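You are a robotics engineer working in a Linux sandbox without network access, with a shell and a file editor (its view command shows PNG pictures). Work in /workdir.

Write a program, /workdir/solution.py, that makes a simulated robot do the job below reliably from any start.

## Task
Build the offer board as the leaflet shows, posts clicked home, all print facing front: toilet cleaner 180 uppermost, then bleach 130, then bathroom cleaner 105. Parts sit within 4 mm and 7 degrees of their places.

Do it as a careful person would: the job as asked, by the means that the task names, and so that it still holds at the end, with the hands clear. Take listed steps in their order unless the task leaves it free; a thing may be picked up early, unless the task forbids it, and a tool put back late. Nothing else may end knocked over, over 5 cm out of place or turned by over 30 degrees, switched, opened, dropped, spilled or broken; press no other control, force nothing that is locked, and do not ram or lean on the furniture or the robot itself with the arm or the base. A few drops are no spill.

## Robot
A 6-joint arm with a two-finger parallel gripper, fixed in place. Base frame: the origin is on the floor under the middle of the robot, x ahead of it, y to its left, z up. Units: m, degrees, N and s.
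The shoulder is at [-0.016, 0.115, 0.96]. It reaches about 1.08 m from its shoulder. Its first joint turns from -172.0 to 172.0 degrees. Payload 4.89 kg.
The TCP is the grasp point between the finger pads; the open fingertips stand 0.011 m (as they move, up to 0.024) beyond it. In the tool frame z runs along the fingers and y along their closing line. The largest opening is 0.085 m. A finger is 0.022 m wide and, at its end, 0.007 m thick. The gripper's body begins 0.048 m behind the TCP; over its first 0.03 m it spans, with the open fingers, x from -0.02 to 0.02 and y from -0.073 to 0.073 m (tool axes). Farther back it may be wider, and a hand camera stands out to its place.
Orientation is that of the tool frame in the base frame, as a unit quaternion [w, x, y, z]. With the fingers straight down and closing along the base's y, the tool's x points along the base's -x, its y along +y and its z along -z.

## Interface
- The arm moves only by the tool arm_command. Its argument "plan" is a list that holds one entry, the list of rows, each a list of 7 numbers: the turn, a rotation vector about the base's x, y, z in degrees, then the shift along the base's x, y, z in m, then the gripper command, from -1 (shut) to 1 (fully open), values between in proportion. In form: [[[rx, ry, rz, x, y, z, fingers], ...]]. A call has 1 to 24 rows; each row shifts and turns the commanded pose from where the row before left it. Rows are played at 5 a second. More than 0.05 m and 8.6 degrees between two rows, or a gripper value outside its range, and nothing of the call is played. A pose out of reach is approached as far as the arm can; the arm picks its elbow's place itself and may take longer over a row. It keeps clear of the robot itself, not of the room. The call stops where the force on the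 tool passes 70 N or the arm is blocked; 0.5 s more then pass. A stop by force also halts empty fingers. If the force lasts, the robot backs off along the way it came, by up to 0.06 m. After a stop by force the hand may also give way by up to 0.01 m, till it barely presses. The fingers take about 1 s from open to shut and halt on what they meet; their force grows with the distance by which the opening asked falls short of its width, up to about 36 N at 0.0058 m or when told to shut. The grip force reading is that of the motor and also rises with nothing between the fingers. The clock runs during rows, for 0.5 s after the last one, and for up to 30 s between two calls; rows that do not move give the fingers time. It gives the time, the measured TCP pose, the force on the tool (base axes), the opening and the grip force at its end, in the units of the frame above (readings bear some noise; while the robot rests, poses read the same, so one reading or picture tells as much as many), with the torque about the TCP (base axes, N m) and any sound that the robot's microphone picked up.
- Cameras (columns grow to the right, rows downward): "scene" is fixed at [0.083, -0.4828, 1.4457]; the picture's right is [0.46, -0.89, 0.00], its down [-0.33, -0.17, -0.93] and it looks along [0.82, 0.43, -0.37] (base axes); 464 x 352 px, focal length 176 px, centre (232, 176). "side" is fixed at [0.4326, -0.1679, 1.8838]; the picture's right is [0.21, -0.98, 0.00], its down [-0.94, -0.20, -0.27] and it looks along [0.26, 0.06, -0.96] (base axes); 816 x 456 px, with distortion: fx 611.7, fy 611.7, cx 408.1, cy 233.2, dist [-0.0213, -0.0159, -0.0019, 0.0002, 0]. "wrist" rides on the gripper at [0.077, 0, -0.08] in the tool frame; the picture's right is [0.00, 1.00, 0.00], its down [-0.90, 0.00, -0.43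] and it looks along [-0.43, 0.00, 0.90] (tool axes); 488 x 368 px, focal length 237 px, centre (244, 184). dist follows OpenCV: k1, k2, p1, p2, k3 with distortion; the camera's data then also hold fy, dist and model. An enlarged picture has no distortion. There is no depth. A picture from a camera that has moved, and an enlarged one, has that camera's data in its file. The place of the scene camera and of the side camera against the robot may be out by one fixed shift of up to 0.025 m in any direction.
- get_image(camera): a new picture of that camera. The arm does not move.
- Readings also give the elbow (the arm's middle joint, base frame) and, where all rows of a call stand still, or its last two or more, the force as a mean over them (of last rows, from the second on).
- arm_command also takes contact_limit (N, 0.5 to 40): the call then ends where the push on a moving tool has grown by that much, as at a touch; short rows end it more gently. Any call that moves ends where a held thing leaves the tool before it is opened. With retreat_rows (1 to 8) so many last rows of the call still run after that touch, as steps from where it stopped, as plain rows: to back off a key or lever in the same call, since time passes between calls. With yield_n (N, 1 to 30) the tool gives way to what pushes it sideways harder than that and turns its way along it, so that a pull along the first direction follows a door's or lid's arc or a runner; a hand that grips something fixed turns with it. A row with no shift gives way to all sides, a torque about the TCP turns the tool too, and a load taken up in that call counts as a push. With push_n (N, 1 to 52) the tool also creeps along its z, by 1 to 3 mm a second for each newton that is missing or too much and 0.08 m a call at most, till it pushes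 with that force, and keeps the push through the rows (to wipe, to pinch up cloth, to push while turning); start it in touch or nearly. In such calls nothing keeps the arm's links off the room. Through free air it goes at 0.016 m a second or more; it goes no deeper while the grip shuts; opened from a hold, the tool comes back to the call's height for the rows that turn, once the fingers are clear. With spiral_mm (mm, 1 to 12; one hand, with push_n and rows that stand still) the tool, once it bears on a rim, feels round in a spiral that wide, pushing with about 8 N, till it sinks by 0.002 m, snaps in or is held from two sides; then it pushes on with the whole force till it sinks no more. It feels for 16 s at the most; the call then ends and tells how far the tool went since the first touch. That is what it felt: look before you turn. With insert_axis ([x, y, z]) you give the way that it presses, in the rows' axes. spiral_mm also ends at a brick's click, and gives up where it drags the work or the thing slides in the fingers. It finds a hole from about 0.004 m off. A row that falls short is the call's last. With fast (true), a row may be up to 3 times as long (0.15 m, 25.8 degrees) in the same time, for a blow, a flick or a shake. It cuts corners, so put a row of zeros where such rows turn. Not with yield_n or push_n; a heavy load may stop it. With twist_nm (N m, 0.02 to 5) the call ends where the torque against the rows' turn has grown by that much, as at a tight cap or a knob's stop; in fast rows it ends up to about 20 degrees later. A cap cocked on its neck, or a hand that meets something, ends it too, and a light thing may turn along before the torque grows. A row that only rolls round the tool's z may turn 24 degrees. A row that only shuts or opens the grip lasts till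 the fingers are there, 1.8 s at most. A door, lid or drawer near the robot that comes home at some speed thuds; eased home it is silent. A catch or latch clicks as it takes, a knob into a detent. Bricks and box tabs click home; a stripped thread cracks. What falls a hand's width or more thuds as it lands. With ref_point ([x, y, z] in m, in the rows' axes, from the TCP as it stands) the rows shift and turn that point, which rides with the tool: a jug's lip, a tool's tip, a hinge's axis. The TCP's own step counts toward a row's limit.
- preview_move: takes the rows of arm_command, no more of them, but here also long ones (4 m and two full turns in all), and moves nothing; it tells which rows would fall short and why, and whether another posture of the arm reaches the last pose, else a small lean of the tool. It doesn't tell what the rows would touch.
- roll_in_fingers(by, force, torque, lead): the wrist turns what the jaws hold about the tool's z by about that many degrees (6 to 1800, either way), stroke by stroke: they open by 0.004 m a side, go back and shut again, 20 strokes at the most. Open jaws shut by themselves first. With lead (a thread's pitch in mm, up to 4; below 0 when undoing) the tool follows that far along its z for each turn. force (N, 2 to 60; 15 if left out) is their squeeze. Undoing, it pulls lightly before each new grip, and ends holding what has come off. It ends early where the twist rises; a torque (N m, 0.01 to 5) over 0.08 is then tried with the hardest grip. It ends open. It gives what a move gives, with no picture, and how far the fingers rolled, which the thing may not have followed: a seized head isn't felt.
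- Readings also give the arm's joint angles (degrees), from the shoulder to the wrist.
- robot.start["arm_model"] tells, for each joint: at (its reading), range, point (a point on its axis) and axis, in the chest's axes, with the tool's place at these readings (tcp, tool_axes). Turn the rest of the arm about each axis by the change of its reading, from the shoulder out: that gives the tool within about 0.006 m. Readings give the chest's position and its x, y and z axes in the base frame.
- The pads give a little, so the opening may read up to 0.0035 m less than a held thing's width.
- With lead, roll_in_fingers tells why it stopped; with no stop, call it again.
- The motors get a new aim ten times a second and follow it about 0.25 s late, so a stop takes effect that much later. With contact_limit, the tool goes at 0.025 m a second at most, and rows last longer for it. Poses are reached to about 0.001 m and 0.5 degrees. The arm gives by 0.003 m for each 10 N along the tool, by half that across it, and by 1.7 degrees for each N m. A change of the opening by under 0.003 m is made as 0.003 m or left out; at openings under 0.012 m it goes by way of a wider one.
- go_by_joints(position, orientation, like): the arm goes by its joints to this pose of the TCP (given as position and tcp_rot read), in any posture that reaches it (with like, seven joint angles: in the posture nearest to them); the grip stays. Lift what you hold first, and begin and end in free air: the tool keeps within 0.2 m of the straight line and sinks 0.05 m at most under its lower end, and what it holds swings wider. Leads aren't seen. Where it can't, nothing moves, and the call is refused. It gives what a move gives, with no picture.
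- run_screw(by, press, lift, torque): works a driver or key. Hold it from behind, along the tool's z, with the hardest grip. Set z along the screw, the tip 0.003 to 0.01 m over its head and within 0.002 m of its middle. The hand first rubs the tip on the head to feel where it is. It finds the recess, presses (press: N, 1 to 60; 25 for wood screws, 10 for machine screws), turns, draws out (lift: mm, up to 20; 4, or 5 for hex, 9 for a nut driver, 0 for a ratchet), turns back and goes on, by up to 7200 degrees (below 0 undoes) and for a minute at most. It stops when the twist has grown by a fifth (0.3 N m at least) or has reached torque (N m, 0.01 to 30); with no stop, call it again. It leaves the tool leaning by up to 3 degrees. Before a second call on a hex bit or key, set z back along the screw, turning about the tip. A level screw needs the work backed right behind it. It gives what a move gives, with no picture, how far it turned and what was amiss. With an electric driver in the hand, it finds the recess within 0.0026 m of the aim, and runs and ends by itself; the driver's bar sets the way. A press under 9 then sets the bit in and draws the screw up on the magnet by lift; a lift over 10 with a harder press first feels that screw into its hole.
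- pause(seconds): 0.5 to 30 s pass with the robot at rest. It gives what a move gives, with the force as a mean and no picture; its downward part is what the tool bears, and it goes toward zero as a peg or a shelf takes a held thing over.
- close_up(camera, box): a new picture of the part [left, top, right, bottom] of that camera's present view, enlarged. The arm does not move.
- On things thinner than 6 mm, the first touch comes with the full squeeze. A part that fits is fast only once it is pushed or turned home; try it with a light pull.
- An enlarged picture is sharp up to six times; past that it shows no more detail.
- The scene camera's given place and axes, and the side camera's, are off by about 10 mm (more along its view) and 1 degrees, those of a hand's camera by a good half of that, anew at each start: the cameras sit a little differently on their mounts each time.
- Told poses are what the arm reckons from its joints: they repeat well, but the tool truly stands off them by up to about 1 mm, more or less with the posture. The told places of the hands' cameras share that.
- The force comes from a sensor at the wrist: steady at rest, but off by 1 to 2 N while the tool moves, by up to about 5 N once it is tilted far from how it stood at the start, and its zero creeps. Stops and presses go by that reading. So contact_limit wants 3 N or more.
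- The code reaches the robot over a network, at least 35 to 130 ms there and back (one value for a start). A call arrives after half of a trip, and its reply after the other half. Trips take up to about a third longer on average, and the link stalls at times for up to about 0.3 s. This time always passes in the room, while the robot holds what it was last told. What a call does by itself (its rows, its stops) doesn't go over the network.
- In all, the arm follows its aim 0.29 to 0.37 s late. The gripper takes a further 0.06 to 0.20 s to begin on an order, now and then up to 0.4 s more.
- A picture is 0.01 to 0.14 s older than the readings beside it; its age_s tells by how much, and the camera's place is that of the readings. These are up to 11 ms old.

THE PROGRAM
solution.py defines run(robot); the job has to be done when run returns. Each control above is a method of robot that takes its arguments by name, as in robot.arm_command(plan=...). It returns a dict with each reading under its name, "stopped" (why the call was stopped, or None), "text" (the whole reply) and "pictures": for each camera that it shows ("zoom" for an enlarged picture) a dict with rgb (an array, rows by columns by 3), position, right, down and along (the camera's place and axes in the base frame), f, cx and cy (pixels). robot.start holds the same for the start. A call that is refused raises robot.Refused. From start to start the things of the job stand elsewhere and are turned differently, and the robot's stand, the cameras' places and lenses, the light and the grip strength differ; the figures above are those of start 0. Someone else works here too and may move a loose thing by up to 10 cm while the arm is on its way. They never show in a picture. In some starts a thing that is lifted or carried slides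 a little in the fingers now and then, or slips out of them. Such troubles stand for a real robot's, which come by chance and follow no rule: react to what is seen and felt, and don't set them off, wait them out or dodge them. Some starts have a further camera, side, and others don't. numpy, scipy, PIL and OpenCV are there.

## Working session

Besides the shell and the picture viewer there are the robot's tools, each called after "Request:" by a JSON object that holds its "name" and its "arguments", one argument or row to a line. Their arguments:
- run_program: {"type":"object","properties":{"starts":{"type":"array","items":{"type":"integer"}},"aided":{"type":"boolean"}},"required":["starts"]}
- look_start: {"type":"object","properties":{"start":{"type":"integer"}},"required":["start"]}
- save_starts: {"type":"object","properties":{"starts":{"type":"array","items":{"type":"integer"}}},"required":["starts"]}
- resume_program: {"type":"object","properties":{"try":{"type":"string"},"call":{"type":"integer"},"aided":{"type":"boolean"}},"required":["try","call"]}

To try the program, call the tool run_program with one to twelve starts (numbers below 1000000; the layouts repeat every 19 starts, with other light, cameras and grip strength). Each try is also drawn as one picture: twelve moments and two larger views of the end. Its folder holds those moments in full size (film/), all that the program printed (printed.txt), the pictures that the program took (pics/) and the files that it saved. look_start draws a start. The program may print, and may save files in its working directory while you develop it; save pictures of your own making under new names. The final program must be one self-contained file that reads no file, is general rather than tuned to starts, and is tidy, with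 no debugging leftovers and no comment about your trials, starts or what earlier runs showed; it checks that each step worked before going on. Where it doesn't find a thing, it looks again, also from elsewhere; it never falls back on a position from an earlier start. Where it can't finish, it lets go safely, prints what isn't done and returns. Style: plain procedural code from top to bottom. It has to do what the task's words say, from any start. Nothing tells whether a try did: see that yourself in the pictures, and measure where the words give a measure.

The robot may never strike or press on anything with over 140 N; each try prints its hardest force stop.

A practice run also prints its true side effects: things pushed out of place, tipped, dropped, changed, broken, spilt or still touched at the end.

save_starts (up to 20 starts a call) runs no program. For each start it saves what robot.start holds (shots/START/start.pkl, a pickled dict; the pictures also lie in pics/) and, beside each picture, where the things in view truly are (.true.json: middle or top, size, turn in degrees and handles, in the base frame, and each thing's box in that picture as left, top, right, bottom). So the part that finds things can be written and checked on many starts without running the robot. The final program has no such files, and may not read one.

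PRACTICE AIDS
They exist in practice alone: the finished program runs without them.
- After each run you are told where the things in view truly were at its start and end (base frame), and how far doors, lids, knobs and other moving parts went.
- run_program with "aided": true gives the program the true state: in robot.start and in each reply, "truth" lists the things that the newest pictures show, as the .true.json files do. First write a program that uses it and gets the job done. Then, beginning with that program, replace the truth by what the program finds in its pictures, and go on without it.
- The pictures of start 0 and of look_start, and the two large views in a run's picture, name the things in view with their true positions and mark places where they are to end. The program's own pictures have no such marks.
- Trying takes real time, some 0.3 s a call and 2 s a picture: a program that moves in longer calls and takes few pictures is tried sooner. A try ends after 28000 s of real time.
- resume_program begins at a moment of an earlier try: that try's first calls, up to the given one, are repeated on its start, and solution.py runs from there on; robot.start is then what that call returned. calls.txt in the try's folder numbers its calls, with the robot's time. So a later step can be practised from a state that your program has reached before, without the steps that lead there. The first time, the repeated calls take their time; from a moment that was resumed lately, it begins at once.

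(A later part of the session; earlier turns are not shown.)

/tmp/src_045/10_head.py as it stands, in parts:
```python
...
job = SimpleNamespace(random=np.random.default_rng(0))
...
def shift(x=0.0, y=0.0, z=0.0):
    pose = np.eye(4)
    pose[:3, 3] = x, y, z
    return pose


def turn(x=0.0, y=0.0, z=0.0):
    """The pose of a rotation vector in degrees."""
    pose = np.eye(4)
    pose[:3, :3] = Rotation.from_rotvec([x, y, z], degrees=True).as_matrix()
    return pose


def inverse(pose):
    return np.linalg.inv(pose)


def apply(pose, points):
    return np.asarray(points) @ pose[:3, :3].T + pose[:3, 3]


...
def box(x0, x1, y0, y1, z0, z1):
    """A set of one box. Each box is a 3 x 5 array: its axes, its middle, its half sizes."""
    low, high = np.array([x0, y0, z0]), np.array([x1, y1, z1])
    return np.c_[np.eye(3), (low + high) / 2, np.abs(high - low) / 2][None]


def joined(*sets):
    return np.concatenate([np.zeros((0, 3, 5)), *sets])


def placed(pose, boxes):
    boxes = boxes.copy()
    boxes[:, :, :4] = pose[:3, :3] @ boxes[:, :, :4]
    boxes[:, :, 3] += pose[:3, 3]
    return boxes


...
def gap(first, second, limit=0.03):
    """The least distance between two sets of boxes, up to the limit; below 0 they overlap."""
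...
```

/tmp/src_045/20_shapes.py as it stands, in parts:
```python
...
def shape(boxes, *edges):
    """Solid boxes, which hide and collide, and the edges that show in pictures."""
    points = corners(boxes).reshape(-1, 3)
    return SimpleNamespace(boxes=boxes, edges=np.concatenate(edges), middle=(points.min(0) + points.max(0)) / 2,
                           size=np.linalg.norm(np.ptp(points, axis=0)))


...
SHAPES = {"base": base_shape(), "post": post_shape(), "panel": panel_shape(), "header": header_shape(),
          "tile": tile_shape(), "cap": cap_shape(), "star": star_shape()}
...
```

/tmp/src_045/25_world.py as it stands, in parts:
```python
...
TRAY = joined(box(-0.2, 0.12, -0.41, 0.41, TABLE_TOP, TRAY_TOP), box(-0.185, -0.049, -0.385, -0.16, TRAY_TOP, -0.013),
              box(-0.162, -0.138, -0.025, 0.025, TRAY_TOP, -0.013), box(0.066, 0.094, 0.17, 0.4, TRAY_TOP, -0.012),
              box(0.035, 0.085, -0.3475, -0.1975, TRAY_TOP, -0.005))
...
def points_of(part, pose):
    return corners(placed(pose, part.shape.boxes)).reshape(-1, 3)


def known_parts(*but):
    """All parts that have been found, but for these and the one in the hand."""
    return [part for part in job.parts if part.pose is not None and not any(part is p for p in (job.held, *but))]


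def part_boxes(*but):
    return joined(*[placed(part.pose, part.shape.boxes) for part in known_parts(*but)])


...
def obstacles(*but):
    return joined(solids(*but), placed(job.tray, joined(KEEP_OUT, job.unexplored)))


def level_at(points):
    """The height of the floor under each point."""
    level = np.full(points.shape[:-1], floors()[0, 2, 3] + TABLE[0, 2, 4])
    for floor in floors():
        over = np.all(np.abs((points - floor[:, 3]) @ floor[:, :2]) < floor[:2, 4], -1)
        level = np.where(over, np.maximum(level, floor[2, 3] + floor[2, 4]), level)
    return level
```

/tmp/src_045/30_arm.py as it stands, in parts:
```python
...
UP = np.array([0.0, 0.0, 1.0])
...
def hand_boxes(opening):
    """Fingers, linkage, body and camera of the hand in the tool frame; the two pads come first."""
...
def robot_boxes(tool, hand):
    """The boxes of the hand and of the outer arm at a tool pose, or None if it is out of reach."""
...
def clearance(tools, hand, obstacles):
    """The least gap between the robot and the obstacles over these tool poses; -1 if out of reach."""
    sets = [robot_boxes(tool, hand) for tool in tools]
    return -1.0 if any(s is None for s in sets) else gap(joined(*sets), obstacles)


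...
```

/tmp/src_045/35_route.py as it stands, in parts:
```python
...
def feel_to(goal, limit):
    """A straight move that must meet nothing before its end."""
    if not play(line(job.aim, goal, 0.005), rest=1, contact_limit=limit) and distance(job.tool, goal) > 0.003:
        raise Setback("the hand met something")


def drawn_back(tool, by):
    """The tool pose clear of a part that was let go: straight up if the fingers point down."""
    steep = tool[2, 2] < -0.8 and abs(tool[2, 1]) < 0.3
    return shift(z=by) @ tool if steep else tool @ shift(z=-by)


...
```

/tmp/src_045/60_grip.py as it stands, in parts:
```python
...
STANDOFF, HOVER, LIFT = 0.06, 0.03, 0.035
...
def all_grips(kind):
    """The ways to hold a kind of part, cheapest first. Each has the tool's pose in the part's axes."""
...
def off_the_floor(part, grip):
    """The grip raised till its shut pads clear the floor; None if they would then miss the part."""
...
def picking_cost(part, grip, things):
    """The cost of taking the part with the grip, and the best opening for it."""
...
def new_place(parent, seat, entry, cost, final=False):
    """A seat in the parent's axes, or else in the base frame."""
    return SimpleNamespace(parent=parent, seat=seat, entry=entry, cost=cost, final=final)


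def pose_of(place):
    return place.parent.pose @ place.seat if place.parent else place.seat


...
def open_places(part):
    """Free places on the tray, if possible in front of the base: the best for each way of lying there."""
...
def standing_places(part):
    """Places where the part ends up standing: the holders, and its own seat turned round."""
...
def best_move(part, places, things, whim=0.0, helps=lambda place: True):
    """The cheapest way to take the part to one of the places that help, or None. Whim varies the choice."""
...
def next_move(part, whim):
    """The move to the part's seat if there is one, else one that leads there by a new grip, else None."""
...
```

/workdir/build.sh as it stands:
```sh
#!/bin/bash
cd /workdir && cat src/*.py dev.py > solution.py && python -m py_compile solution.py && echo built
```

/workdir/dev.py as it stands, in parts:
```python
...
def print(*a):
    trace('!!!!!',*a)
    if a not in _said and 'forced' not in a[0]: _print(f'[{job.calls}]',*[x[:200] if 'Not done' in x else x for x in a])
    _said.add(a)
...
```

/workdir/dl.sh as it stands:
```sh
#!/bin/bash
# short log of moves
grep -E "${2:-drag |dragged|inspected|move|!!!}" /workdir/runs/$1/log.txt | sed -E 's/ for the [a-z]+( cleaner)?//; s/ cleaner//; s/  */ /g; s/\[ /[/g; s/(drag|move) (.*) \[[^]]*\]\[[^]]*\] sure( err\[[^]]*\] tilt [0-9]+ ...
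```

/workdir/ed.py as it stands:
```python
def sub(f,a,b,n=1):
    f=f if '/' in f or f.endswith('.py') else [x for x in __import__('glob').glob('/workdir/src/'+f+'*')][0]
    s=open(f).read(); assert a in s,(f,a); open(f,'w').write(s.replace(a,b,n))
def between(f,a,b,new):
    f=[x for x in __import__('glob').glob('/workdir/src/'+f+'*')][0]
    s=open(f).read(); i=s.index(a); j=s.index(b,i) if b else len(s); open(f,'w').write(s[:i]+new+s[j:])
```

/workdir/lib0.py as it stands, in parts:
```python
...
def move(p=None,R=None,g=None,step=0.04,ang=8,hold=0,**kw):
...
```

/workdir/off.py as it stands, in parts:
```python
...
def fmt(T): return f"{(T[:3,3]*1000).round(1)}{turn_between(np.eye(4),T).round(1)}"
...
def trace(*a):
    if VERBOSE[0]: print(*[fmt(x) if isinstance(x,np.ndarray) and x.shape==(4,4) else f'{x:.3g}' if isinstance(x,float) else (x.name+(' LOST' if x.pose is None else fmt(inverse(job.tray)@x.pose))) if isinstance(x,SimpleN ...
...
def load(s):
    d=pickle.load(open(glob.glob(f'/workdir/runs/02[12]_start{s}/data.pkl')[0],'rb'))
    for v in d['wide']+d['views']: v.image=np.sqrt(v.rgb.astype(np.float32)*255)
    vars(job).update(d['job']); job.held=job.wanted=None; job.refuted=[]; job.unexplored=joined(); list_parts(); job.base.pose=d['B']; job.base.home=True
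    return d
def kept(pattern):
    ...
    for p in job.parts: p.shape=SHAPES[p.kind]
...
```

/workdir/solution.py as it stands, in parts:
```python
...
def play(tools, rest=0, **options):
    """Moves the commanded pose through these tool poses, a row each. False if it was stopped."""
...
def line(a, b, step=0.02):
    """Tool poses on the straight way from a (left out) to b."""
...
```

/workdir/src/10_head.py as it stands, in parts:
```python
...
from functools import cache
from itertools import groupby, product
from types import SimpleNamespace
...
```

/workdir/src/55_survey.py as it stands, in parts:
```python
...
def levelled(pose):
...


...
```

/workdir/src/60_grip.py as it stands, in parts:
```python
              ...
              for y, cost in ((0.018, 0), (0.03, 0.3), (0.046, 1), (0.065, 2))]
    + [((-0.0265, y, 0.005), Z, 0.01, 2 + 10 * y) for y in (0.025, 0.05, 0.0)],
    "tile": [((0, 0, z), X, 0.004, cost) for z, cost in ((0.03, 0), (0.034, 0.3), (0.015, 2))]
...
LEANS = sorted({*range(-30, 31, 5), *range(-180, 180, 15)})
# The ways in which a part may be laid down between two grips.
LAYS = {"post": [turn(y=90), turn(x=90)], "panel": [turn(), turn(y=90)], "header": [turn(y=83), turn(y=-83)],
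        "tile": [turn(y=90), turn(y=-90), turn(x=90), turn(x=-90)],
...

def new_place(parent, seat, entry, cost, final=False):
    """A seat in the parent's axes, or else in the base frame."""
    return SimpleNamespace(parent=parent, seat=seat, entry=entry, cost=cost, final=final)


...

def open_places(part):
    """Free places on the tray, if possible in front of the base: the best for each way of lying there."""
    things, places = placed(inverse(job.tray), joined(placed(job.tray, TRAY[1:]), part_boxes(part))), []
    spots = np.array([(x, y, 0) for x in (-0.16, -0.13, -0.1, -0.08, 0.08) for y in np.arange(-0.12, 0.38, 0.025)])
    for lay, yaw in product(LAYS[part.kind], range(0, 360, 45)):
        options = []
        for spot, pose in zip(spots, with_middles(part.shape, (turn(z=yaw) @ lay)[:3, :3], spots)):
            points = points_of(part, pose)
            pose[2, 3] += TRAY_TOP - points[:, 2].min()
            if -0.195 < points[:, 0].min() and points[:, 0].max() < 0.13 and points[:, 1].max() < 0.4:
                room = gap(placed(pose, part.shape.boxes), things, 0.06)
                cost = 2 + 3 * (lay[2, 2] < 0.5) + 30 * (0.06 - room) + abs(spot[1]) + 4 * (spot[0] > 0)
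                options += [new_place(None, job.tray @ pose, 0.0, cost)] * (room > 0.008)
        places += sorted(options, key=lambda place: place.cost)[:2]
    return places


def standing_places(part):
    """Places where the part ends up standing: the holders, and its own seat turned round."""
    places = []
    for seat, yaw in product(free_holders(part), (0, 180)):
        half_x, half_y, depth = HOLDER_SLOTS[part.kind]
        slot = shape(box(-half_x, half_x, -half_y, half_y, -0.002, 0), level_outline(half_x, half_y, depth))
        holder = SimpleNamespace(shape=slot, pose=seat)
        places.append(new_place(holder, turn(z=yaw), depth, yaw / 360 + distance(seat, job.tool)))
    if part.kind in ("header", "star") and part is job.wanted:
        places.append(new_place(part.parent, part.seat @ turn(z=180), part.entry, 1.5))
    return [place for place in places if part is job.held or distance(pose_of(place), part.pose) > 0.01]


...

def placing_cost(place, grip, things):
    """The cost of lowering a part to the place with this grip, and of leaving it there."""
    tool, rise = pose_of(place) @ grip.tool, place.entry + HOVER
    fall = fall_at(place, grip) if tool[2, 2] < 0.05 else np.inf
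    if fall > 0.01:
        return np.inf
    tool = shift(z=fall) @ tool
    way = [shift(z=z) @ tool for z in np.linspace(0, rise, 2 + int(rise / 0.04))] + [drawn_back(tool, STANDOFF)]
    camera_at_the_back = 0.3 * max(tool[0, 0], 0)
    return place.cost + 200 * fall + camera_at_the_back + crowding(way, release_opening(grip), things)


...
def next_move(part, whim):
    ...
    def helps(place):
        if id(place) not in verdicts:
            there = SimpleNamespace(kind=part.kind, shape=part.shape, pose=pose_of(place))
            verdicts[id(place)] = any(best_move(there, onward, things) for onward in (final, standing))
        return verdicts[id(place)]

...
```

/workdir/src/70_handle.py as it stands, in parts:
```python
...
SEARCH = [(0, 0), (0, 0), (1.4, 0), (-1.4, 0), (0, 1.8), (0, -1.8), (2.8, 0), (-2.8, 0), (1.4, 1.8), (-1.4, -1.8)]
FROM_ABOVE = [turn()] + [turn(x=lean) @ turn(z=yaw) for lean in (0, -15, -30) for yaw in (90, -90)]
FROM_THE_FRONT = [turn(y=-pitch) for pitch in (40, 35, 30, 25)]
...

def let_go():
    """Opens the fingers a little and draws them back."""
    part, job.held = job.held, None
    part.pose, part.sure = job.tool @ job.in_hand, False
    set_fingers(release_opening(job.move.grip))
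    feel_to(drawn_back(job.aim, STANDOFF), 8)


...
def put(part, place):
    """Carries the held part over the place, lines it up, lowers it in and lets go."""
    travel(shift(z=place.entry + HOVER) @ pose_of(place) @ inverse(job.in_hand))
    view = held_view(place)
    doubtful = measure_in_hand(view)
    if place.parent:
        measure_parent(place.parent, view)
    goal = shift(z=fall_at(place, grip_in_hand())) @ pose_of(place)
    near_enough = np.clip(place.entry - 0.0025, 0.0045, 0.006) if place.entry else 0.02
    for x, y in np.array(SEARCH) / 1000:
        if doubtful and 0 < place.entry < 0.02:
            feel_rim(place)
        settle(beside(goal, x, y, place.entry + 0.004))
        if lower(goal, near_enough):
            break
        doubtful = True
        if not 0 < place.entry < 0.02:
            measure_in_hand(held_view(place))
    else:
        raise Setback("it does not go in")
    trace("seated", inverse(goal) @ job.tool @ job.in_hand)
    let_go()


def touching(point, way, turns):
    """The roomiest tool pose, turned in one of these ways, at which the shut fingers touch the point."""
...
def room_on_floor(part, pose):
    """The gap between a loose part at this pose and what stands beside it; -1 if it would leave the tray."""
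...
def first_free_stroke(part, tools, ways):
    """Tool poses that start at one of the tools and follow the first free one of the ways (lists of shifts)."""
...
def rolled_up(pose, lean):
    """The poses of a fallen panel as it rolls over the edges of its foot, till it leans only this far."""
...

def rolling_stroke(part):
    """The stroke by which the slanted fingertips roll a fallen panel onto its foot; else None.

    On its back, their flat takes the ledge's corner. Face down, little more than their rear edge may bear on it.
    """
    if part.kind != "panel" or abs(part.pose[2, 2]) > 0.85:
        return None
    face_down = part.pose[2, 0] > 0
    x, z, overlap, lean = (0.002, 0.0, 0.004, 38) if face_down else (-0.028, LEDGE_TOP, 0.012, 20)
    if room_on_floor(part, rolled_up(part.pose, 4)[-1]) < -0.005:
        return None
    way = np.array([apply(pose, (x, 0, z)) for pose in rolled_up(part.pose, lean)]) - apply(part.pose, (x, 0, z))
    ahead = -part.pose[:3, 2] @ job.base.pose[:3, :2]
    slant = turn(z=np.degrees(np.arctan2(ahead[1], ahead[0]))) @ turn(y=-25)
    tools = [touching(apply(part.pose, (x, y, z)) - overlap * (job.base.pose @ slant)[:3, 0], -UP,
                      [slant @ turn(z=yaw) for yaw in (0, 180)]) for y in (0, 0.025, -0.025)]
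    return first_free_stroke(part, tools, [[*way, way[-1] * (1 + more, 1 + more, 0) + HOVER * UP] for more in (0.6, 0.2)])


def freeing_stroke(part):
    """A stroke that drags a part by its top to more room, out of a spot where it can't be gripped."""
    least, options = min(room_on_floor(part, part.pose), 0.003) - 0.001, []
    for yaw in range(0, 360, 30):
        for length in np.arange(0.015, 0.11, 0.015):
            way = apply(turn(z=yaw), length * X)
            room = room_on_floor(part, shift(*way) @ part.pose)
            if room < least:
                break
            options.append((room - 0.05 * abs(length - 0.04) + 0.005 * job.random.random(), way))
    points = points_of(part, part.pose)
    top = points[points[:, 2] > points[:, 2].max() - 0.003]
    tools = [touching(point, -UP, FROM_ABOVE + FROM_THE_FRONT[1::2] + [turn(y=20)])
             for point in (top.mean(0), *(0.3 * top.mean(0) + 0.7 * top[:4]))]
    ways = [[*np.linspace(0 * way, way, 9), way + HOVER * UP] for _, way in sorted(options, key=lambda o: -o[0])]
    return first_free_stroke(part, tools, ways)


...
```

```bash
cd /workdir && cat > /tmp/e1.py <<'E'
exec(open('/workdir/ed.py').read())
sub('60','[((-0.0265, y, 0.005), Z, 0.01, 2 + 10 * y) for y in (0.025, 0.05, 0.0)]','[((-0.02, y, 0.005), Z, 0.01, 2 + 10 * abs(y)) for y in (0.025, 0.05, -0.02, -0.053)]')
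sub('60','''# The ways in which a part may be laid down between two grips.
LAYS = {"post": [turn(y=90), turn(x=90)], "panel": [turn(), turn(y=90)], "header"''','''# The ways in which a part may be laid down between two grips. A panel that is held by its ledge
# is set down aslant, and the upper finger tips it onto its foot as the hand draws back on the level.
ASLANT = turn(y=45)
LAYS = {"post": [turn(y=90), turn(x=90)], "panel": [turn(), ASLANT], "header"''')
sub('60','''def new_place(parent, seat, entry, cost, final=False):
    """A seat in the parent's axes, or else in the base frame."""
    return SimpleNamespace(parent=parent, seat=seat, entry=entry, cost=cost, final=final)''','''def new_place(parent, seat, entry, cost, final=False, aslant=False):
    """A seat in the parent's axes, or else in the base frame."""
    return SimpleNamespace(parent=parent, seat=seat, entry=entry, cost=cost, final=final, aslant=aslant)''')
sub('60','''new_place(None, job.tray @ pose, 0.0, cost)]''','''new_place(None, job.tray @ pose, 0.0, cost, aslant=lay is ASLANT)]''')
sub('60','''def placing_cost(''','''def leaving(place, tool):
    """The tool pose to which the hand draws back when it has let go at a place."""
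    return shift(*-1.3 * STANDOFF * tool[:2, 2]) @ tool if place.aslant else drawn_back(tool, STANDOFF)


def placing_cost(''')
sub('60','''    if fall > 0.01:
        return np.inf''','''    if fall > 0.01 or (place.aslant and grip.tool[0, 2] < 0.98):
        return np.inf''')
sub('60','''+ [drawn_back(tool, STANDOFF)]''','''+ [leaving(place, tool)]''')
sub('60','''            there = SimpleNamespace(kind=part.kind, shape=part.shape, pose=pose_of(place))
''','''            pose = levelled(pose_of(place)) if place.aslant else pose_of(place)
            there = SimpleNamespace(kind=part.kind, shape=part.shape, pose=pose)
''')
sub('70','''def let_go():
    """Opens the fingers a little and draws them back."""''','''def let_go(place=None):
    """Opens the fingers a little and draws them back."""''')
sub('70','''    feel_to(drawn_back(job.aim, STANDOFF), 8)''','''    feel_to(leaving(place, job.aim) if place else drawn_back(job.aim, STANDOFF), 8)''')
sub('70','''    trace("seated", inverse(goal) @ job.tool @ job.in_hand)
    let_go()''','''    trace("seated", inverse(goal) @ job.tool @ job.in_hand)
    let_go(place)''')
between('70','def rolling_stroke(','def freeing_stroke(','''def rolling_stroke(part):
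    """The stroke by which the slanted fingertips roll a face-down panel onto its foot; else None."""
    if part.kind != "panel" or part.pose[2, 0] < 0.5 or room_on_floor(part, rolled_up(part.pose, 4)[-1]) < -0.005:
        return None
    way = np.array([apply(pose, 0.002 * X) for pose in rolled_up(part.pose, 38)]) - apply(part.pose, 0.002 * X)
    ahead = -part.pose[:3, 2] @ job.base.pose[:3, :2]
    slant = turn(z=np.degrees(np.arctan2(ahead[1], ahead[0]))) @ turn(y=-20)
    tools = [touching(apply(part.pose, (0.002, y, 0.004)), -UP, [slant, slant @ turn(z=180)]) for y in (0, 0.025, -0.025)]
    return first_free_stroke(part, tools, [[*way, way[-1] * (far, far, 0) + HOVER * UP] for far in (1.6, 1.2)])


''')
E
python /tmp/e1.py; cat > /tmp/p2.py <<'E'
exec(open('/workdir/off.py').read())
for a in sys.argv[1:]:
    part,views,tr=kept(a+'*.pkl')
    for p in job.parts: p.shape=SHAPES[p.kind]
    t=time.time(); m=next_move(part,0)
    print(a,fmt(inverse(job.tray)@part.pose),f'{time.time()-t:.1f}s',m and (round(m.cost,1),fmt(m.grip.tool),fmt(inverse(job.tray)@pose_of(m.place)),m.place.aslant), 'roll',rolling_stroke(part) is not None)
E
python /tmp/p2.py 045_start117/k0170 045_start111/k0142 045_start112/k0136 045_start112/k0450 037_start102/k0135 039_start105/k0266 039_start105/k0178 041_start109/k0178 045_start110/k0135 045_start119/k0563 045_start115/k0446
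```

```text
045_start117/k0170 [-101.3  340.   -20. ][-125.     4.9  125. ] 3.3s (np.float64(7.7), '[-36.9 -51.5   5. ][71.6 65.6 65.6]', '[-106.   136.   -20.6][ 17.7  42.6 -42.6]', True) roll False
045_start111/k0142 [-123.6  316.3  -20. ][ 125.5    3.9 -125.5] 3.0s (np.float64(7.5), '[-37. -53.   5.][69.3 69.3 69.3]', '[-86.  274.  -20.6][-17.7  42.6  42.6]', True) roll False
045_start112/k0136 [-144.6  284.5  -20. ][-0.3 90.   0.3] 2.1s None roll False
045_start112/k0450 [-117.5  287.5  -20.2][-35.4  84.9  35.6] 1.0s (np.float64(4.8), '[-37. -20.   5.][-69.3  69.3 -69.3]', '[-74.  311.  -20.6][  52.4   21.7 -126.5]', True) roll False
037_start102/k0135 [-91.3 261.1 -20. ][ 0.1 90.  -0.1] 2.0s (np.float64(6.8), '[-36.9  51.5   5. ][-66.8  72.9 -72.9]', '[-86.  311.  -20.6][ 17.7  42.6 -42.6]', True) roll False
039_start105/k0266 [-84.8 222.9   7.4][   0.3 -123.2    0.3] 0.1s None roll False
039_start105/k0178 [-70.6  16.7   8.4][  -0.1 -124.8   -0.1] 0.2s None roll False
041_start109/k0178 [-78.1 191.7 -20.8][ 3.8 56.6 -7.3] 4.9s (np.float64(7.6), '[-36.7 -56.    5. ][64.3 76.6 76.6]', '[-108.5    5.   -20.6][-0. 45. -0.]', True) roll False
045_start110/k0135 [-53.3 319.7 -20.4][-0.1 66.2 -0.2] 3.8s None roll False
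045_start119/k0563 [-116.1  176.9  -20. ][-1. 90.  1.] 2.6s (np.float64(6.8), '[-36.9  51.5   5. ][-66.8  72.9 -72.9]', '[-86.  236.  -20.6][ 17.7  42.6 -42.6]', True) roll False
045_start115/k0446 [-200.   355.6  -19.4][-130.    16.6  102.1] 0.9s (np.float64(4.7), '[-37. -20.   5.][-69.3  69.3 -69.3]', '[-106.   236.   -20.6][ 17.7  42.6 -42.6]', True) roll False
```

```bash
cd /workdir && cat > /tmp/p3.py <<'E'
exec(open('/workdir/off.py').read())
for a in sys.argv[1:]:
    part,views,tr=kept(a+'*.pkl')
    print(a,fmt(inverse(job.tray)@part.pose),[fmt(inverse(job.tray)@p.pose) for p in known_parts(part) if p.kind in('panel','cap') and not p.home])
    things=obstacles(part)
    gs=[off_the_floor(part,g) for g in all_grips('panel') if (part.pose@g.tool)[2,2]<0.05]
    pk=[(round(picking_cost(part,g,things)[0],1),(g.tool[:3,3]*1000).round().tolist(),round(g.tool[0,2],2)) for g in gs if g]
    print(len(pk),sorted(pk)[:4])
    print('room now',room_on_floor(part,part.pose),'upright',room_on_floor(part,rolled_up(part.pose,4)[-1]))
    m=best_move(part,open_places(part),things,0); print('any',m and (m.cost,fmt(inverse(job.tray)@pose_of(m.place))))
    s=freeing_stroke(part); print('free',s and ((s[-2]-s[1])[:3,3]*1000).round())
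E
python /tmp/p3.py 045_start112/k0136 045_start110/k0135 039_start105/k0266 039_start105/k0178 040_start105/k0273
```

```text
045_start112/k0136 [-144.6  284.5  -20. ][-0.3 90.   0.3] ['[  1.1 284.9 -22. ][ 0. -0.  0.]', '[-207.   380.1  -22. ][   0.    -0.  -179.7]', '[-184.   151.9  -22. ][-0.  0. 19.]', '[-100.2  -99.   -22. ][  0.    0.  -24.2]']
126 [(0, [-37.0, -56.0, 5.0], np.float64(0.98)), (0, [-37.0, -56.0, 5.0], np.float64(0.98)), (0, [-37.0, -54.0, 5.0], np.float64(1.0)), (0, [-37.0, -54.0, 5.0], np.float64(1.0))]
room now 0.03384952818661037 upright 0.0038902551962597953
any None
free [15. 26.  0.]
045_start110/k0135 [-53.3 319.7 -20.4][-0.1 66.2 -0.2] ['[  1.1 284.7 -20.7][-0.4 -0.2 -0.2]', '[-211.8  338.8  -31. ][-0.   0.  -1.2]', '[-191.   -62.9  -22. ][  -0.     0.  -149.4]', '[-125.1  105.6  -22. ][   0.   -0. -104.]']
370 [(0, [-37.0, -56.0, 5.0], np.float64(0.98)), (0, [-37.0, -56.0, 5.0], np.float64(0.98)), (0, [-37.0, -54.0, 5.0], np.float64(1.0)), (0, [-37.0, -54.0, 5.0], np.float64(1.0))]
room now -0.0003421829822673073 upright 0.025103682059581425
any None
free [-75.   0.   0.]
039_start105/k0266 [-84.8 222.9   7.4][   0.3 -123.2    0.3] ['[-17.9 311.8 -22. ][  -0.    -0.  -179.7]', '[-155.   284.8  -22. ][-0.   0.  -0.1]', '[-166.1 -128.4  -22. ][-0.  -0.  -1.8]', '[-166.2  130.5  -22. ][ 0.   0.  12.8]']
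4 [(inf, [2.0, -82.0, 31.0], np.float64(0.0)), (inf, [2.0, -82.0, 31.0], np.float64(0.0)), (inf, [2.0, 82.0, 31.0], np.float64(-0.0)), (inf, [2.0, 82.0, 31.0], np.float64(-0.0))]
room now 0.019547397384606195 upright -0.012434947091898366
any None
free [ 0. 45.  0.]
039_start105/k0178 [-70.6  16.7   8.4][  -0.1 -124.8   -0.1] ['[-17.9 311.8 -22. ][  -0.    -0.  -179.7]', '[-155.   284.8  -22. ][-0.   0.  -0.1]', '[-166.1 -128.4  -22. ][-0.  -0.  -1.8]', '[-166.2  130.5  -22. ][ 0.   0.  12.8]']
4 [(inf, [2.0, -82.0, 31.0], np.float64(0.0)), (inf, [2.0, -82.0, 31.0], np.float64(0.0)), (inf, [2.0, 82.0, 31.0], np.float64(-0.0)), (inf, [2.0, 82.0, 31.0], np.float64(-0.0))]
room now 0.005032199339928732 upright -0.0206390643110288
any None
free [-13.   7.   0.]
040_start105/k0273 [-84.8 222.9   7.4][   0.3 -123.2    0.3] ['[-17.9 311.8 -22. ][  -0.    -0.  -179.7]', '[-155.   284.8  -22. ][-0.   0.  -0.1]', '[-166.1 -128.4  -22. ][-0.  -0.  -1.8]', '[-166.2  130.5  -22. ][ 0.   0.  12.8]']
4 [(inf, [2.0, -82.0, 31.0], np.float64(0.0)), (inf, [2.0, -82.0, 31.0], np.float64(0.0)), (inf, [2.0, 82.0, 31.0], np.float64(-0.0)), (inf, [2.0, 82.0, 31.0], np.float64(-0.0))]
room now 0.019547397384606195 upright -0.012434947091898366
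any None
free [ 0. 45.  0.]
```

```bash
cd /workdir && cat > /tmp/p4.py <<'E'
exec(open('/workdir/off.py').read())
part,views,tr=kept(sys.argv[1]+'*.pkl')
things=obstacles(part)
gs=[g for g in all_grips('panel') if g.tool[0,2]>0.999 and g.width==0.01]
print([(fmt(g.tool),round(picking_cost(part,g,things)[0],1)) for g in gs])
for pl in open_places(part):
    if pl.aslant:
        out=[]
        for g in gs[:8]:
            tool=pose_of(pl)@g.tool
            hb=hand_boxes(0.015)
            out.append('unreach' if robot_boxes(tool,hb) is None else f"{clearance([tool,leaving(pl,tool)],hb[6:],things)*1000:.0f}/{gap(placed(tool,hb[:6]),things)*1000:.0f}")
        print(fmt(inverse(job.tray)@pose_of(pl)),round(pl.cost,1),out)
E
python /tmp/p4.py 045_start112/k0136
```

```text
[('[-37. -20.   5.][69.3 69.3 69.3]', 0), ('[-37. -20.   5.][-69.3  69.3 -69.3]', 0), ('[-37.  25.   5.][69.3 69.3 69.3]', 0), ('[-37.  25.   5.][-69.3  69.3 -69.3]', 0), ('[-37.  50.   5.][-69.3  69.3 -69.3]', 0), ('[-37. -53.   5.][69.3 69.3 69.3]', 0), ('[-37.  50.   5.][69.3 69.3 69.3]', 0), ('[-37. -53.   5.][-69.3  69.3 -69.3]', 0)]
[-108.5  280.   -20.6][ 0. 45. -0.] 3.1 ['-1000/4', '-1000/4', '-1000/4', '-1000/4', '-1000/4', 'unreach', '-1000/4', 'unreach']
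[-88.5 280.  -20.6][ 0. 45. -0.] 3.1 ['-1000/4', '-1000/4', '-1000/4', '-1000/4', '-1000/4', '-1000/4', '-1000/4', '-1000/4']
[-91.5 280.  -20.6][-68.9   0.  166.3] 2.9 ['-21/4', '-21/4', '-14/4', '-14/4', '-14/4', '-14/4', '-14/4', '-14/4']
[-91.5  55.  -20.6][-68.9   0.  166.3] 3.3 ['-18/-1', '-16/-1', '-8/-1', '-31/-1', '-9/-1', '-37/-1', '-8/-1', '-37/-1']
```

```bash
cd /workdir && cat > /tmp/p5.py <<'E'
exec(open('/workdir/off.py').read())
part,views,tr=kept('045_start112/k0136*.pkl'); print(fmt(job.tray))
print(sorted({round(pickle.load(open(f,'rb'))['tray'][0,3],2) for f in [sorted(glob.glob(d+'/ck*'))[0] for d in glob.glob('/workdir/runs/036*')+glob.glob('/workdir/runs/045*')]}))
gs=[g for g in all_grips('panel') if g.tool[0,2]>0.999 and g.width==0.01][:2]
hb=hand_boxes(0.015)
for tilt in (45,52):
  for y in (-0.1,0.1,0.3):
    for x in (-0.16,-0.1,-0.03):
        out=[]
        for yaw in range(0,360,45):
            pose=job.tray@shift(x,y,-0.02)@turn(z=yaw)@turn(y=tilt)
            out.append(''.join('#' if all(robot_boxes(t,hb) is not None for t in (pose@g.tool,shift(*-0.06*(pose@g.tool)[:2,2])@pose@g.tool)) else '.' for g in gs))
        print(tilt,y,x,out)
E
python /tmp/p5.py
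```

```text
[ 662.4 -151.4  770.2][0.  0.  0.1]
[np.float64(0.61), np.float64(0.66), np.float64(0.71), np.float64(0.76), np.float64(0.81)]
45 -0.1 -0.16 ['..', '##', '##', '##', '##', '##', '##', '..']
45 -0.1 -0.1 ['##', '##', '##', '##', '##', '##', '##', '..']
45 -0.1 -0.03 ['##', '##', '##', '##', '##', '##', '##', '##']
45 0.1 -0.16 ['..', '##', '##', '##', '##', '##', '.#', '..']
45 0.1 -0.1 ['..', '#.', '##', '##', '##', '##', '.#', '##']
45 0.1 -0.03 ['..', '#.', '##', '##', '##', '##', '.#', '##']
45 0.3 -0.16 ['..', '..', '##', '##', '##', '##', '##', '##']
45 0.3 -0.1 ['..', '..', '##', '##', '##', '##', '##', '##']
45 0.3 -0.03 ['##', '##', '##', '##', '##', '##', '##', '##']
52 -0.1 -0.16 ['..', '##', '##', '##', '##', '##', '##', '..']
52 -0.1 -0.1 ['##', '##', '##', '##', '##', '##', '##', '..']
52 -0.1 -0.03 ['##', '#.', '##', '##', '##', '##', '##', '##']
52 0.1 -0.16 ['..', '#.', '##', '##', '##', '##', '.#', '..']
52 0.1 -0.1 ['..', '#.', '##', '##', '##', '##', '.#', '##']
52 0.1 -0.03 ['##', '#.', '##', '##', '##', '##', '.#', '##']
52 0.3 -0.16 ['..', '..', '##', '##', '##', '##', '##', '##']
52 0.3 -0.1 ['##', '##', '##', '##', '##', '##', '##', '##']
52 0.3 -0.03 ['##', '##', '##', '##', '##', '##', '##', '##']
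```

```bash
cd /workdir && cat > /tmp/e1.py <<'E'
exec(open('/workdir/ed.py').read())
between('60','def open_places(','def standing_places(','''def open_places(part):
    """Free places on the tray or left of it, if possible in front of the base: the best for each way of lying."""
    things, places = joined(placed(job.tray, TRAY[1:]), part_boxes(part)), []
    spots = [*product((-0.16, -0.13, -0.1, -0.08, 0.08), np.arange(-0.12, 0.38, 0.025)),
             *product((-0.09, -0.03, 0.02), (0.45, 0.49))]
    for lay, yaw in product(LAYS[part.kind], range(0, 360, 45)):
        options, boxes = [], joined(part.shape.boxes, *[ROOM_TO_TIP] * (lay is ASLANT))
        for x, y in spots:
            pose = job.tray @ shift(x, y) @ turn(z=yaw) @ lay @ shift(*-part.shape.middle)
            points = points_of(part, pose)
            levels, depths = level_at(points), apply(inverse(job.tray), points)[:, 0]
            if -0.195 < depths.min() and depths.max() < 0.13 and np.ptp(levels) < 0.001:
                pose[2, 3] += (levels - points[:, 2]).max()
                room = gap(placed(pose, boxes), things, 0.06)
                cost = 2 + 3 * (lay[2, 2] < 0.5) + 30 * (0.06 - room) + abs(y) + 4 * (x > 0.05) + 2 * (y > 0.4)
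                options += [new_place(None, pose, 0.0, cost, aslant=lay is ASLANT)] * (room > 0.008)
        places += sorted(options, key=lambda place: place.cost)[:2]
    return places


''')
sub('60','''ASLANT = turn(y=45)
''','''ASLANT = turn(y=45)
ROOM_TO_TIP = joined(box(-0.16, -0.1, -0.04, 0.04, -0.08, 0.06), box(-0.1, -0.05, -0.04, 0.04, -0.03, 0.03))
''')
between('60','def leaving(','def placing_cost(','''def leaving(tool, aslant):
    """The tool poses through which the hand draws back when it has let go."""
    level = shift(*-0.035 * aslant * tool[:2, 2]) @ tool
    return [level] * aslant + [drawn_back(level, STANDOFF)]


''')
sub('60','+ [leaving(place, tool)]','+ leaving(tool, place.aslant)')
sub('70','def let_go(place=None):','def let_go(aslant=False):')
sub('70','''    feel_to(leaving(place, job.aim) if place else drawn_back(job.aim, STANDOFF), 8)''','''    for tool in leaving(job.aim, aslant):
        feel_to(tool, 8)''')
sub('70','let_go(place)','let_go(place.aslant)')
E
python /tmp/e1.py; python /tmp/p2.py 045_start117/k0170 045_start111/k0142 045_start112/k0136 045_start112/k0450 037_start102/k0135 041_start109/k0178 045_start110/k0135 045_start119/k0563 045_start115/k0446
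```

```text
045_start117/k0170 [-101.3  340.   -20. ][-125.     4.9  125. ] 3.5s None roll False
045_start111/k0142 [-123.6  316.3  -20. ][ 125.5    3.9 -125.5] 2.4s (np.float64(6.5), '[-37. -20.   5.][69.3 69.3 69.3]', '[-108.5  105.   -20.6][ 0. 45.  0.]', True) roll False
045_start112/k0136 [-144.6  284.5  -20. ][-0.3 90.   0.3] 2.7s None roll False
045_start112/k0450 [-117.5  287.5  -20.2][-35.4  84.9  35.6] 1.2s (np.float64(4.9), '[-37. -20.   5.][-69.3  69.3 -69.3]', '[-86.  311.  -20.6][ 17.7  42.6 -42.6]', True) roll False
037_start102/k0135 [-91.3 261.1 -20. ][ 0.1 90.  -0.1] 2.6s None roll False
041_start109/k0178 [-78.1 191.7 -20.8][ 3.8 56.6 -7.3] 3.2s None roll False
045_start110/k0135 [-53.3 319.7 -20.4][-0.1 66.2 -0.2] 3.8s None roll False
045_start119/k0563 [-116.1  176.9  -20. ][-1. 90.  1.] 2.4s (np.float64(7.4), '[-36.7 -56.    5. ][64.3 76.6 76.6]', '[-121.5  230.   -20.6][-68.9   0.  166.3]', True) roll False
045_start115/k0446 [-200.   355.6  -19.4][-130.    16.6  102.1] 0.9s (np.float64(4.7), '[-37. -20.   5.][-69.3  69.3 -69.3]', '[-106.   236.   -20.6][ 17.7  42.6 -42.6]', True) roll False
```

```bash
cd /workdir && sed -i 's/\[tool,leaving(pl,tool)\]/[tool,*leaving(tool,True)]/; s/for g in gs\[:8\]/for g in gs[:4]/; /^print(\[(fmt/d' /tmp/p4.py && python /tmp/p4.py 045_start112/k0136;  python /tmp/p4.py 037_start102/k0135
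```

```text
[-108.5   80.   -20.6][ 0. 45. -0.] 3.6 ['unreach', 'unreach', 'unreach', 'unreach']
[-88.5  80.  -20.6][ 0. 45. -0.] 3.6 ['unreach', 'unreach', 'unreach', 'unreach']
[ 88.5   5.  -20.6][-68.9   0.  166.3] 7.3 ['-1000/4', '-1000/4', 'unreach', 'unreach']
[ 88.5 -20.  -20.6][-68.9   0.  166.3] 7.3 ['unreach', 'unreach', 'unreach', 'unreach']
[ 20.  498.5 -29.6][ 35.2  35.2 -84.9] 4.5 ['-124/4', '-124/4', '-124/4', '-124/4']
[-30.  498.5 -29.6][ 35.2  35.2 -84.9] 5.0 ['-124/4', '-124/4', '-124/4', '-124/4']
[-108.5   80.   -20.6][-0. 45.  0.] 3.6 ['unreach', 'unreach', 'unreach', 'unreach']
[-88.5  80.  -20.6][-0. 45.  0.] 3.6 ['unreach', 'unreach', '-1000/4', '-1000/4']
[ 88.5   5.  -20.6][-68.9   0.  166.3] 7.3 ['-1000/4', '-1000/4', '-1000/4', '-1000/4']
[ 88.5 -20.  -20.6][-68.9   0.  166.3] 7.3 ['-1000/4', '-1000/4', '-1000/4', '-1000/4']
[ 20.  498.5 -29.6][ 35.2  35.2 -84.9] 4.5 ['unreach', 'unreach', 'unreach', 'unreach']
[-30.  498.5 -29.6][ 35.2  35.2 -84.9] 5.1 ['-1000/4', '-1000/4', 'unreach', 'unreach']
```

```bash
cd /workdir && cat > /tmp/e1.py <<'E'
exec(open('/workdir/ed.py').read())
between('60','def open_places(','def standing_places(','''def free_spots(part, lay):
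    """Places for a part that is turned like this, on the tray or left of it; best are those in front of the base."""
    things, places = joined(placed(job.tray, TRAY[1:]), part_boxes(part)), []
    for x, y in [*product((-0.16, -0.13, -0.1, -0.08, -0.04, 0.08), np.arange(-0.12, 0.38, 0.025)),
                 *product((-0.08, -0.03, 0.02), (0.45, 0.49, 0.53))]:
        pose = job.tray @ shift(x, y) @ lay @ shift(*-part.shape.middle)
        points = points_of(part, pose)
        levels, depths = level_at(points), apply(inverse(job.tray), points)[:, 0]
        if -0.195 < depths.min() and depths.max() < 0.13 and np.ptp(levels) < 0.001 and levels[0] < job.tray[2, 3] - 0.01:
            pose[2, 3] += (levels - points[:, 2]).max()
            room = gap(placed(pose, part.shape.boxes), things, 0.06)
            cost = 2 + 3 * (lay[2, 2] < 0.5) + 30 * (0.06 - room) + abs(y) + 4 * (x > 0) + 2 * (y > 0.4)
            places += [new_place(None, pose, 0.0, cost)] * (room > 0.008)
    return sorted(places, key=lambda place: place.cost)


def tipping_places(panel):
    """Places where a panel, held by its ledge, can be set down aslant.

    The upper finger then tips it onto its foot as the hand draws back on the level.
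    """
    things, places = obstacles(panel), []
    grips = [grip for grip in all_grips("panel") if grip.tool[0, 2] > 0.999][:4]
    for (lean, cost), yaw in product(((45, 0), (54, 2)), range(0, 360, 45)):
        spots = (new_place(None, spot.seat, 0.0, spot.cost + cost, aslant=True)
                 for spot in free_spots(panel, turn(z=yaw) @ turn(y=lean)))
        places += islice((spot for spot in spots if any(placing_cost(spot, grip, things) < 3 for grip in grips)), 2)
    return places


def open_places(part):
    """The best free places for each way of lying there."""
    lays = [turn(z=yaw) @ lay for lay, yaw in product(LAYS[part.kind], range(0, 360, 45))]
    on_its_back = part.kind == "panel" and part.pose[2, 0] < -0.5
    return [place for lay in lays for place in free_spots(part, lay)[:2]] + (tipping_places(part) if on_its_back else [])


''')
between('60','# The ways in which a part may be laid down','LAYS =','# The ways in which a part may be laid down between two grips.\n')
sub('60','[turn(), ASLANT]','[turn()]')
sub('10','import groupby, product','import groupby, islice, product')
E
python /tmp/e1.py; python /tmp/p2.py 045_start117/k0170 045_start111/k0142 045_start112/k0136 045_start112/k0450 037_start102/k0135 041_start109/k0178 045_start110/k0135 045_start119/k0563 045_start115/k0446
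```

```text
045_start117/k0170 [-101.3  340.   -20. ][-125.     4.9  125. ] 4.2s None roll False
045_start111/k0142 [-123.6  316.3  -20. ][ 125.5    3.9 -125.5] 4.0s None roll False
045_start112/k0136 [-144.6  284.5  -20. ][-0.3 90.   0.3] 3.4s None roll False
045_start112/k0450 [-117.5  287.5  -20.2][-35.4  84.9  35.6] 2.6s (np.float64(4.8), '[-37. -20.   5.][-69.3  69.3 -69.3]', '[-74.  311.  -20.6][  52.4   21.7 -126.5]', True) roll False
037_start102/k0135 [-91.3 261.1 -20. ][ 0.1 90.  -0.1] 3.0s None roll False
041_start109/k0178 [-78.1 191.7 -20.8][ 3.8 56.6 -7.3] 3.7s None roll False
045_start110/k0135 [-53.3 319.7 -20.4][-0.1 66.2 -0.2] 4.2s None roll False
045_start119/k0563 [-116.1  176.9  -20. ][-1. 90.  1.] 3.4s None roll False
045_start115/k0446 [-200.   355.6  -19.4][-130.    16.6  102.1] 2.4s (np.float64(4.7), '[-37. -20.   5.][-69.3  69.3 -69.3]', '[-106.   236.   -20.6][ 17.7  42.6 -42.6]', True) roll False
```

```bash
cd /workdir && cat > /tmp/e1.py <<'E'
exec(open('/workdir/ed.py').read())
sub('60','''        places += islice((spot for spot in spots if any(placing_cost(spot, grip, things) < 3 for grip in grips)), 2)''','''        roomy = (spot for spot in spots if any(placing_cost(spot, grip, things) < spot.cost + 1.5 for grip in grips))
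        places += islice(roomy, 2)''')
E
python /tmp/e1.py; sed -i 's/(round(m.cost,1)/(float(round(m.cost,1))/' /tmp/p2.py; python /tmp/p2.py 045_start117/k0170 045_start111/k0142 045_start112/k0136 045_start112/k0450 037_start102/k0135 041_start109/k0178 045_start110/k0135 045_start119/k0563 045_start115/k0446
```

```text
045_start117/k0170 [-101.3  340.   -20. ][-125.     4.9  125. ] 3.6s (7.6, '[-36.9 -21.5   5. ][66.8 72.9 72.9]', '[-24.  524.  -29.6][-52.4  21.7 126.5]', True) roll False
045_start111/k0142 [-123.6  316.3  -20. ][ 125.5    3.9 -125.5] 2.9s (6.3, '[-37. -20.   5.][69.3 69.3 69.3]', '[-108.5  155.   -20.6][ 0. 45.  0.]', True) roll False
045_start112/k0136 [-144.6  284.5  -20. ][-0.3 90.   0.3] 2.9s (7.2, '[-37. -20.   5.][69.3 69.3 69.3]', '[-24.  524.  -29.6][-52.4  21.7 126.5]', True) roll False
045_start112/k0450 [-117.5  287.5  -20.2][-35.4  84.9  35.6] 1.9s (4.8, '[-37. -20.   5.][-69.3  69.3 -69.3]', '[-74.  311.  -20.6][  52.4   21.7 -126.5]', True) roll False
037_start102/k0135 [-91.3 261.1 -20. ][ 0.1 90.  -0.1] 2.7s (7.0, '[-37. -20.   5.][69.3 69.3 69.3]', '[-24.  524.  -29.6][-52.4  21.7 126.5]', True) roll False
041_start109/k0178 [-78.1 191.7 -20.8][ 3.8 56.6 -7.3] 3.9s (8.3, '[-37. -53.   5.][69.3 69.3 69.3]', '[-46.  274.  -20.6][-17.7  42.6  42.6]', True) roll False
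045_start110/k0135 [-53.3 319.7 -20.4][-0.1 66.2 -0.2] 3.7s (7.0, '[-37. -20.   5.][69.3 69.3 69.3]', '[-24.  524.  -29.6][-52.4  21.7 126.5]', True) roll False
045_start119/k0563 [-116.1  176.9  -20. ][-1. 90.  1.] 2.1s (5.9, '[-37. -20.   5.][69.3 69.3 69.3]', '[-46.  249.  -20.6][-17.7  42.6  42.6]', True) roll False
045_start115/k0446 [-200.   355.6  -19.4][-130.    16.6  102.1] 1.5s (4.7, '[-37. -20.   5.][-69.3  69.3 -69.3]', '[-106.   236.   -20.6][ 17.7  42.6 -42.6]', True) roll False
```

```bash
cd /workdir && ./build.sh && echo "RESUME=['045_start117/k0170_inspect.pkl','045_start111/k0142_inspect.pkl','039_start105/k0266_inspect.pkl']; ONLY=True; ATTEMPTS=5" >> solution.py
```

```text
built
```

Request:
{"name": "resume_program", "arguments": {
  "try": "045_start117",
  "call": 170,
  "aided": true
}}

```text
start 117: the program ran to its end; ended at 662 s after 83 calls; force stops 0; side effects: none; picture: runs/049_start117/film.png
truly, at the start (base frame, m): orange offer panel middle [0.528, 0.329, 0.774], turned 77.0 degrees; figure one tile middle [0.495, -0.245, 0.771], turned -90.0 degrees; figure zero tile middle [0.543, -0.303, 0.771], turned -90.0 degrees; figure five tile middle [0.447, -0.361, 0.771], turned -90.0 degrees; blue offer panel middle [0.611, 0.312, 0.774], turned -84.0 degrees; figure one tile middle [0.447, -0.187, 0.771], turned -90.0 degrees; figure three tile middle [0.495, -0.361, 0.771], turned -90.0 degrees; figure zero tile middle [0.543, -0.245, 0.771], turned -90.0 degrees; teal offer panel middle [0.444, 0.283, 0.774], turned -90.0 degrees; figure one tile middle [0.543, -0.361, 0.771], turned -90.0 degrees; figure eight tile middle [0.447, -0.303, 0.771], turned -90.0 degrees; figure zero tile middle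 [0.495, -0.187, 0.771], turned -90.0 degrees; yellow header panel middle [0.692, 0.283, 0.777], turned -90.0 degrees; post cap middle [0.403, 0.042, 0.754], turned 141.0 degrees; post cap middle [0.691, -0.113, 0.757], turned 53.0 degrees; red star middle [0.462, -0.002, 0.788], turned -90.0 degrees
truly, at the end (base frame, m): orange offer panel middle [0.599, -0.002, 0.796], turned -90.0 degrees; figure one tile middle [0.495, -0.245, 0.771], turned -90.0 degrees; figure zero tile middle [0.543, -0.303, 0.771], turned -90.0 degrees; figure five tile middle [0.447, -0.361, 0.771], turned -90.0 degrees; blue offer panel middle [0.611, 0.312, 0.774], turned -84.0 degrees; figure one tile middle [0.447, -0.187, 0.771], turned -90.0 degrees; figure three tile middle [0.495, -0.361, 0.771], turned -90.0 degrees; figure zero tile middle [0.543, -0.245, 0.771], turned -90.0 degrees; teal offer panel middle [0.44, 0.283, 0.774], turned -92.0 degrees; figure one tile middle [0.543, -0.361, 0.771], turned -90.0 degrees; figure eight tile middle [0.447, -0.303, 0.771], turned -90.0 degrees; figure zero tile middle [0.495, -0.187, 0.771], turned -90.0 degrees; yellow header panel middle [0.692, 0.283, 0.777], turned -90.0 degrees; post cap middle [0.403, 0.042, 0.754], turned 141.0 degrees; post cap middle [0.691, -0.113, 0.757], turned 53.0 degrees; red star middle [0.462, -0.002, 0.788], turned -90.0 degrees
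045_start117/k0170_inspect.pkl
RESULT True
{'arm_command': 200.7, 'all': 258, 'close_up': 9.0, 'get_image': 0.4}
```

```bash
cd /workdir && r=$(ls runs | tail -1); ./dl.sh $r "inspected|move|!!!|drag|seated|gripped|in hand|down" | head -30
```

```text
[177] inspected bathroom panel [-101.7 339.5 -20. ][-125. 4.9 125. ] sure err[1. -1. -1.] tilt 90/90
[177] move 7.6 [-37. -20. 5.][69.3 69.3 69.3] to [-24. 524. -29.6][-52.4 21.7 126.5]
[182] gripped 0.0108 [-0.8 0.9 2.1] [-0.3 0.3 -0.4][-0.1 0.1 -0.1]
[184] in hand 0.601 5.35 [-0.8 0.2 -0.8][-0.1 -0.2 0.6] 0.621 5.65 [-0.9 0.4 -0.8][-0.2 -0.1 1.1]
[188] in hand 0.637 11.6 [-0.1 0.2 -0.6][0.9 0. 0.3] 0.65 12 [-0.2 0.5 -0.5][0.9 0. 1.2]
[190] down [-5.7 -0. 5.1][0.1 0. 0.3] [0.1 -0.9 -1.4]
[192] seated [-5.8 0.1 5. ][0.2 -0. 0.3]
[203] inspected bathroom panel [-34.4 529.9 -28.1][-101.5 40.4 100.5] sure err[1. -0. -0.] tilt 90/90
[210] inspected bathroom panel [-34.4 529.8 -27.9][-101.8 40.6 100.4] sure err[1. -0. -0.] tilt 90/90
[210] move 7.01 [-37. -20. 5.][69.3 69.3 69.3] to [-24. 524. -29.6][-52.4 21.7 126.5]
[215] gripped 0.0108 [-1. 1.9 1.3] [-0.2 0.3 0.4][0.3 -0.3 -0.2]
[217] in hand 0.621 5.58 [-1.1 0.3 -0.7][-0.1 -0.2 1. ] SLID 0.766 16 [-3. 0.5 -1.4][-0.1 0.7 1.5]
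[219] in hand 0.648 6.18 [-1. 0.3 -0.7][0. -0.3 0.9] 0.739 14.7 [-2.7 0.5 -1.3][-0. 0.6 1.5]
[221] down [-0.8 -0.5 0.6][0. 0.1 -0. ] [0.6 1.3 2. ]
[223] seated [-1.1 -0. 0.6][-0.1 -0.1 0.1]
[233] inspected bathroom panel [-20.8 522.3 -29.5][-0.8 -0.3 134.7] sure err[1. -1. 0.] tilt 1/0
[233] move 0.223 [-0. 18. 48.9][-127.3 127.3 0. ] to final
[237] gripped 0.004 [-0.2 0.9 1.3] [0.5 0. -0.1][0.2 -0. -0. ]
[239] in hand 0.598 14.3 [-0.1 0.4 0. ][0. 0.7 -0.1] 0.614 15.4 [-0.4 -1.1 -1.9][-0.7 0.9 -0. ]
[243] in hand 0.712 19.6 [0.2 -0.8 0.7][-0.3 0.4 -0.1] 0.728 20.4 [0.2 -0.8 0.9][0.1 0.4 -0.2]
[247] down [0. -0.1 1.6][-0.4 0. -0. ] [-0.9 -0.9 0.8]
[249] seated [0. -0. 1.4][-0.4 0.1 -0.1]
[252] !!!!! RESULT True bathroom panel [0. 0. 0.5][0. -0. 0.1] sure err[1. -2. -1.] tilt 0/0
```

```bash
cd /workdir && grep -A3 "^\[190\] down" runs/049_start117/log.txt | cut -c1-150; cat > /tmp/e1.py <<'E'
exec(open('/workdir/ed.py').read())
between('60','def leaving(','def placing_cost(','''def tipping_way(place, grip):
    """The tool poses through which the opened hand tips a panel that it has set down aslant."""
    tool = pose_of(place) @ grip.tool
    return [shift(*-back * tool[:2, 2], -0.001) @ tool for back in (0.0, 0.04)]


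''')
sub('60','''    way = [shift(z=z) @ tool for z in np.linspace(0, rise, 2 + int(rise / 0.04))] + leaving(tool, place.aslant)
''','''    way = [shift(z=z) @ tool for z in np.linspace(rise, 0, 2 + int(rise / 0.04))]
    way += tipping_way(place, grip) if place.aslant else []
    way += [drawn_back(way[-1], STANDOFF)]
''')
sub('70','''def let_go(aslant=False):
    """Opens the fingers a little and draws them back."""''','''def let_go(way=()):
    """Opens the fingers a little, takes them through these tool poses and draws them back."""''')
sub('70','''    for tool in leaving(job.aim, aslant):
        feel_to(tool, 8)''','''    for tool in way:
        play(line(job.aim, tool @ inverse(job.tool) @ job.aim, 0.005), rest=1, contact_limit=8)
    feel_to(drawn_back(job.aim, STANDOFF), 8)''')
sub('70','let_go(place.aslant)','let_go(tipping_way(place, job.move.grip) if place.aslant else ())')
E
python /tmp/e1.py; ./build.sh && echo "RESUME=['045_start117/k0170_inspect.pkl','045_start111/k0142_inspect.pkl','039_start105/k0266_inspect.pkl']; ONLY=True; ATTEMPTS=6" >> solution.py
```

```text
[190] down [-5.7 -0.   5.1][0.1 0.  0.3] [ 0.1 -0.9 -1.4]
[191] press -0.2 [-0.2 -1.2  2.6]
[192] seated [-5.8  0.1  5. ][ 0.2 -0.   0.3]
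[195] ===== bathroom cleaner panel [-23.7 523.6 -22. ][-52.2  22.1 126.7] err[ 24. -18.  20.] tilt 45/90
built
```

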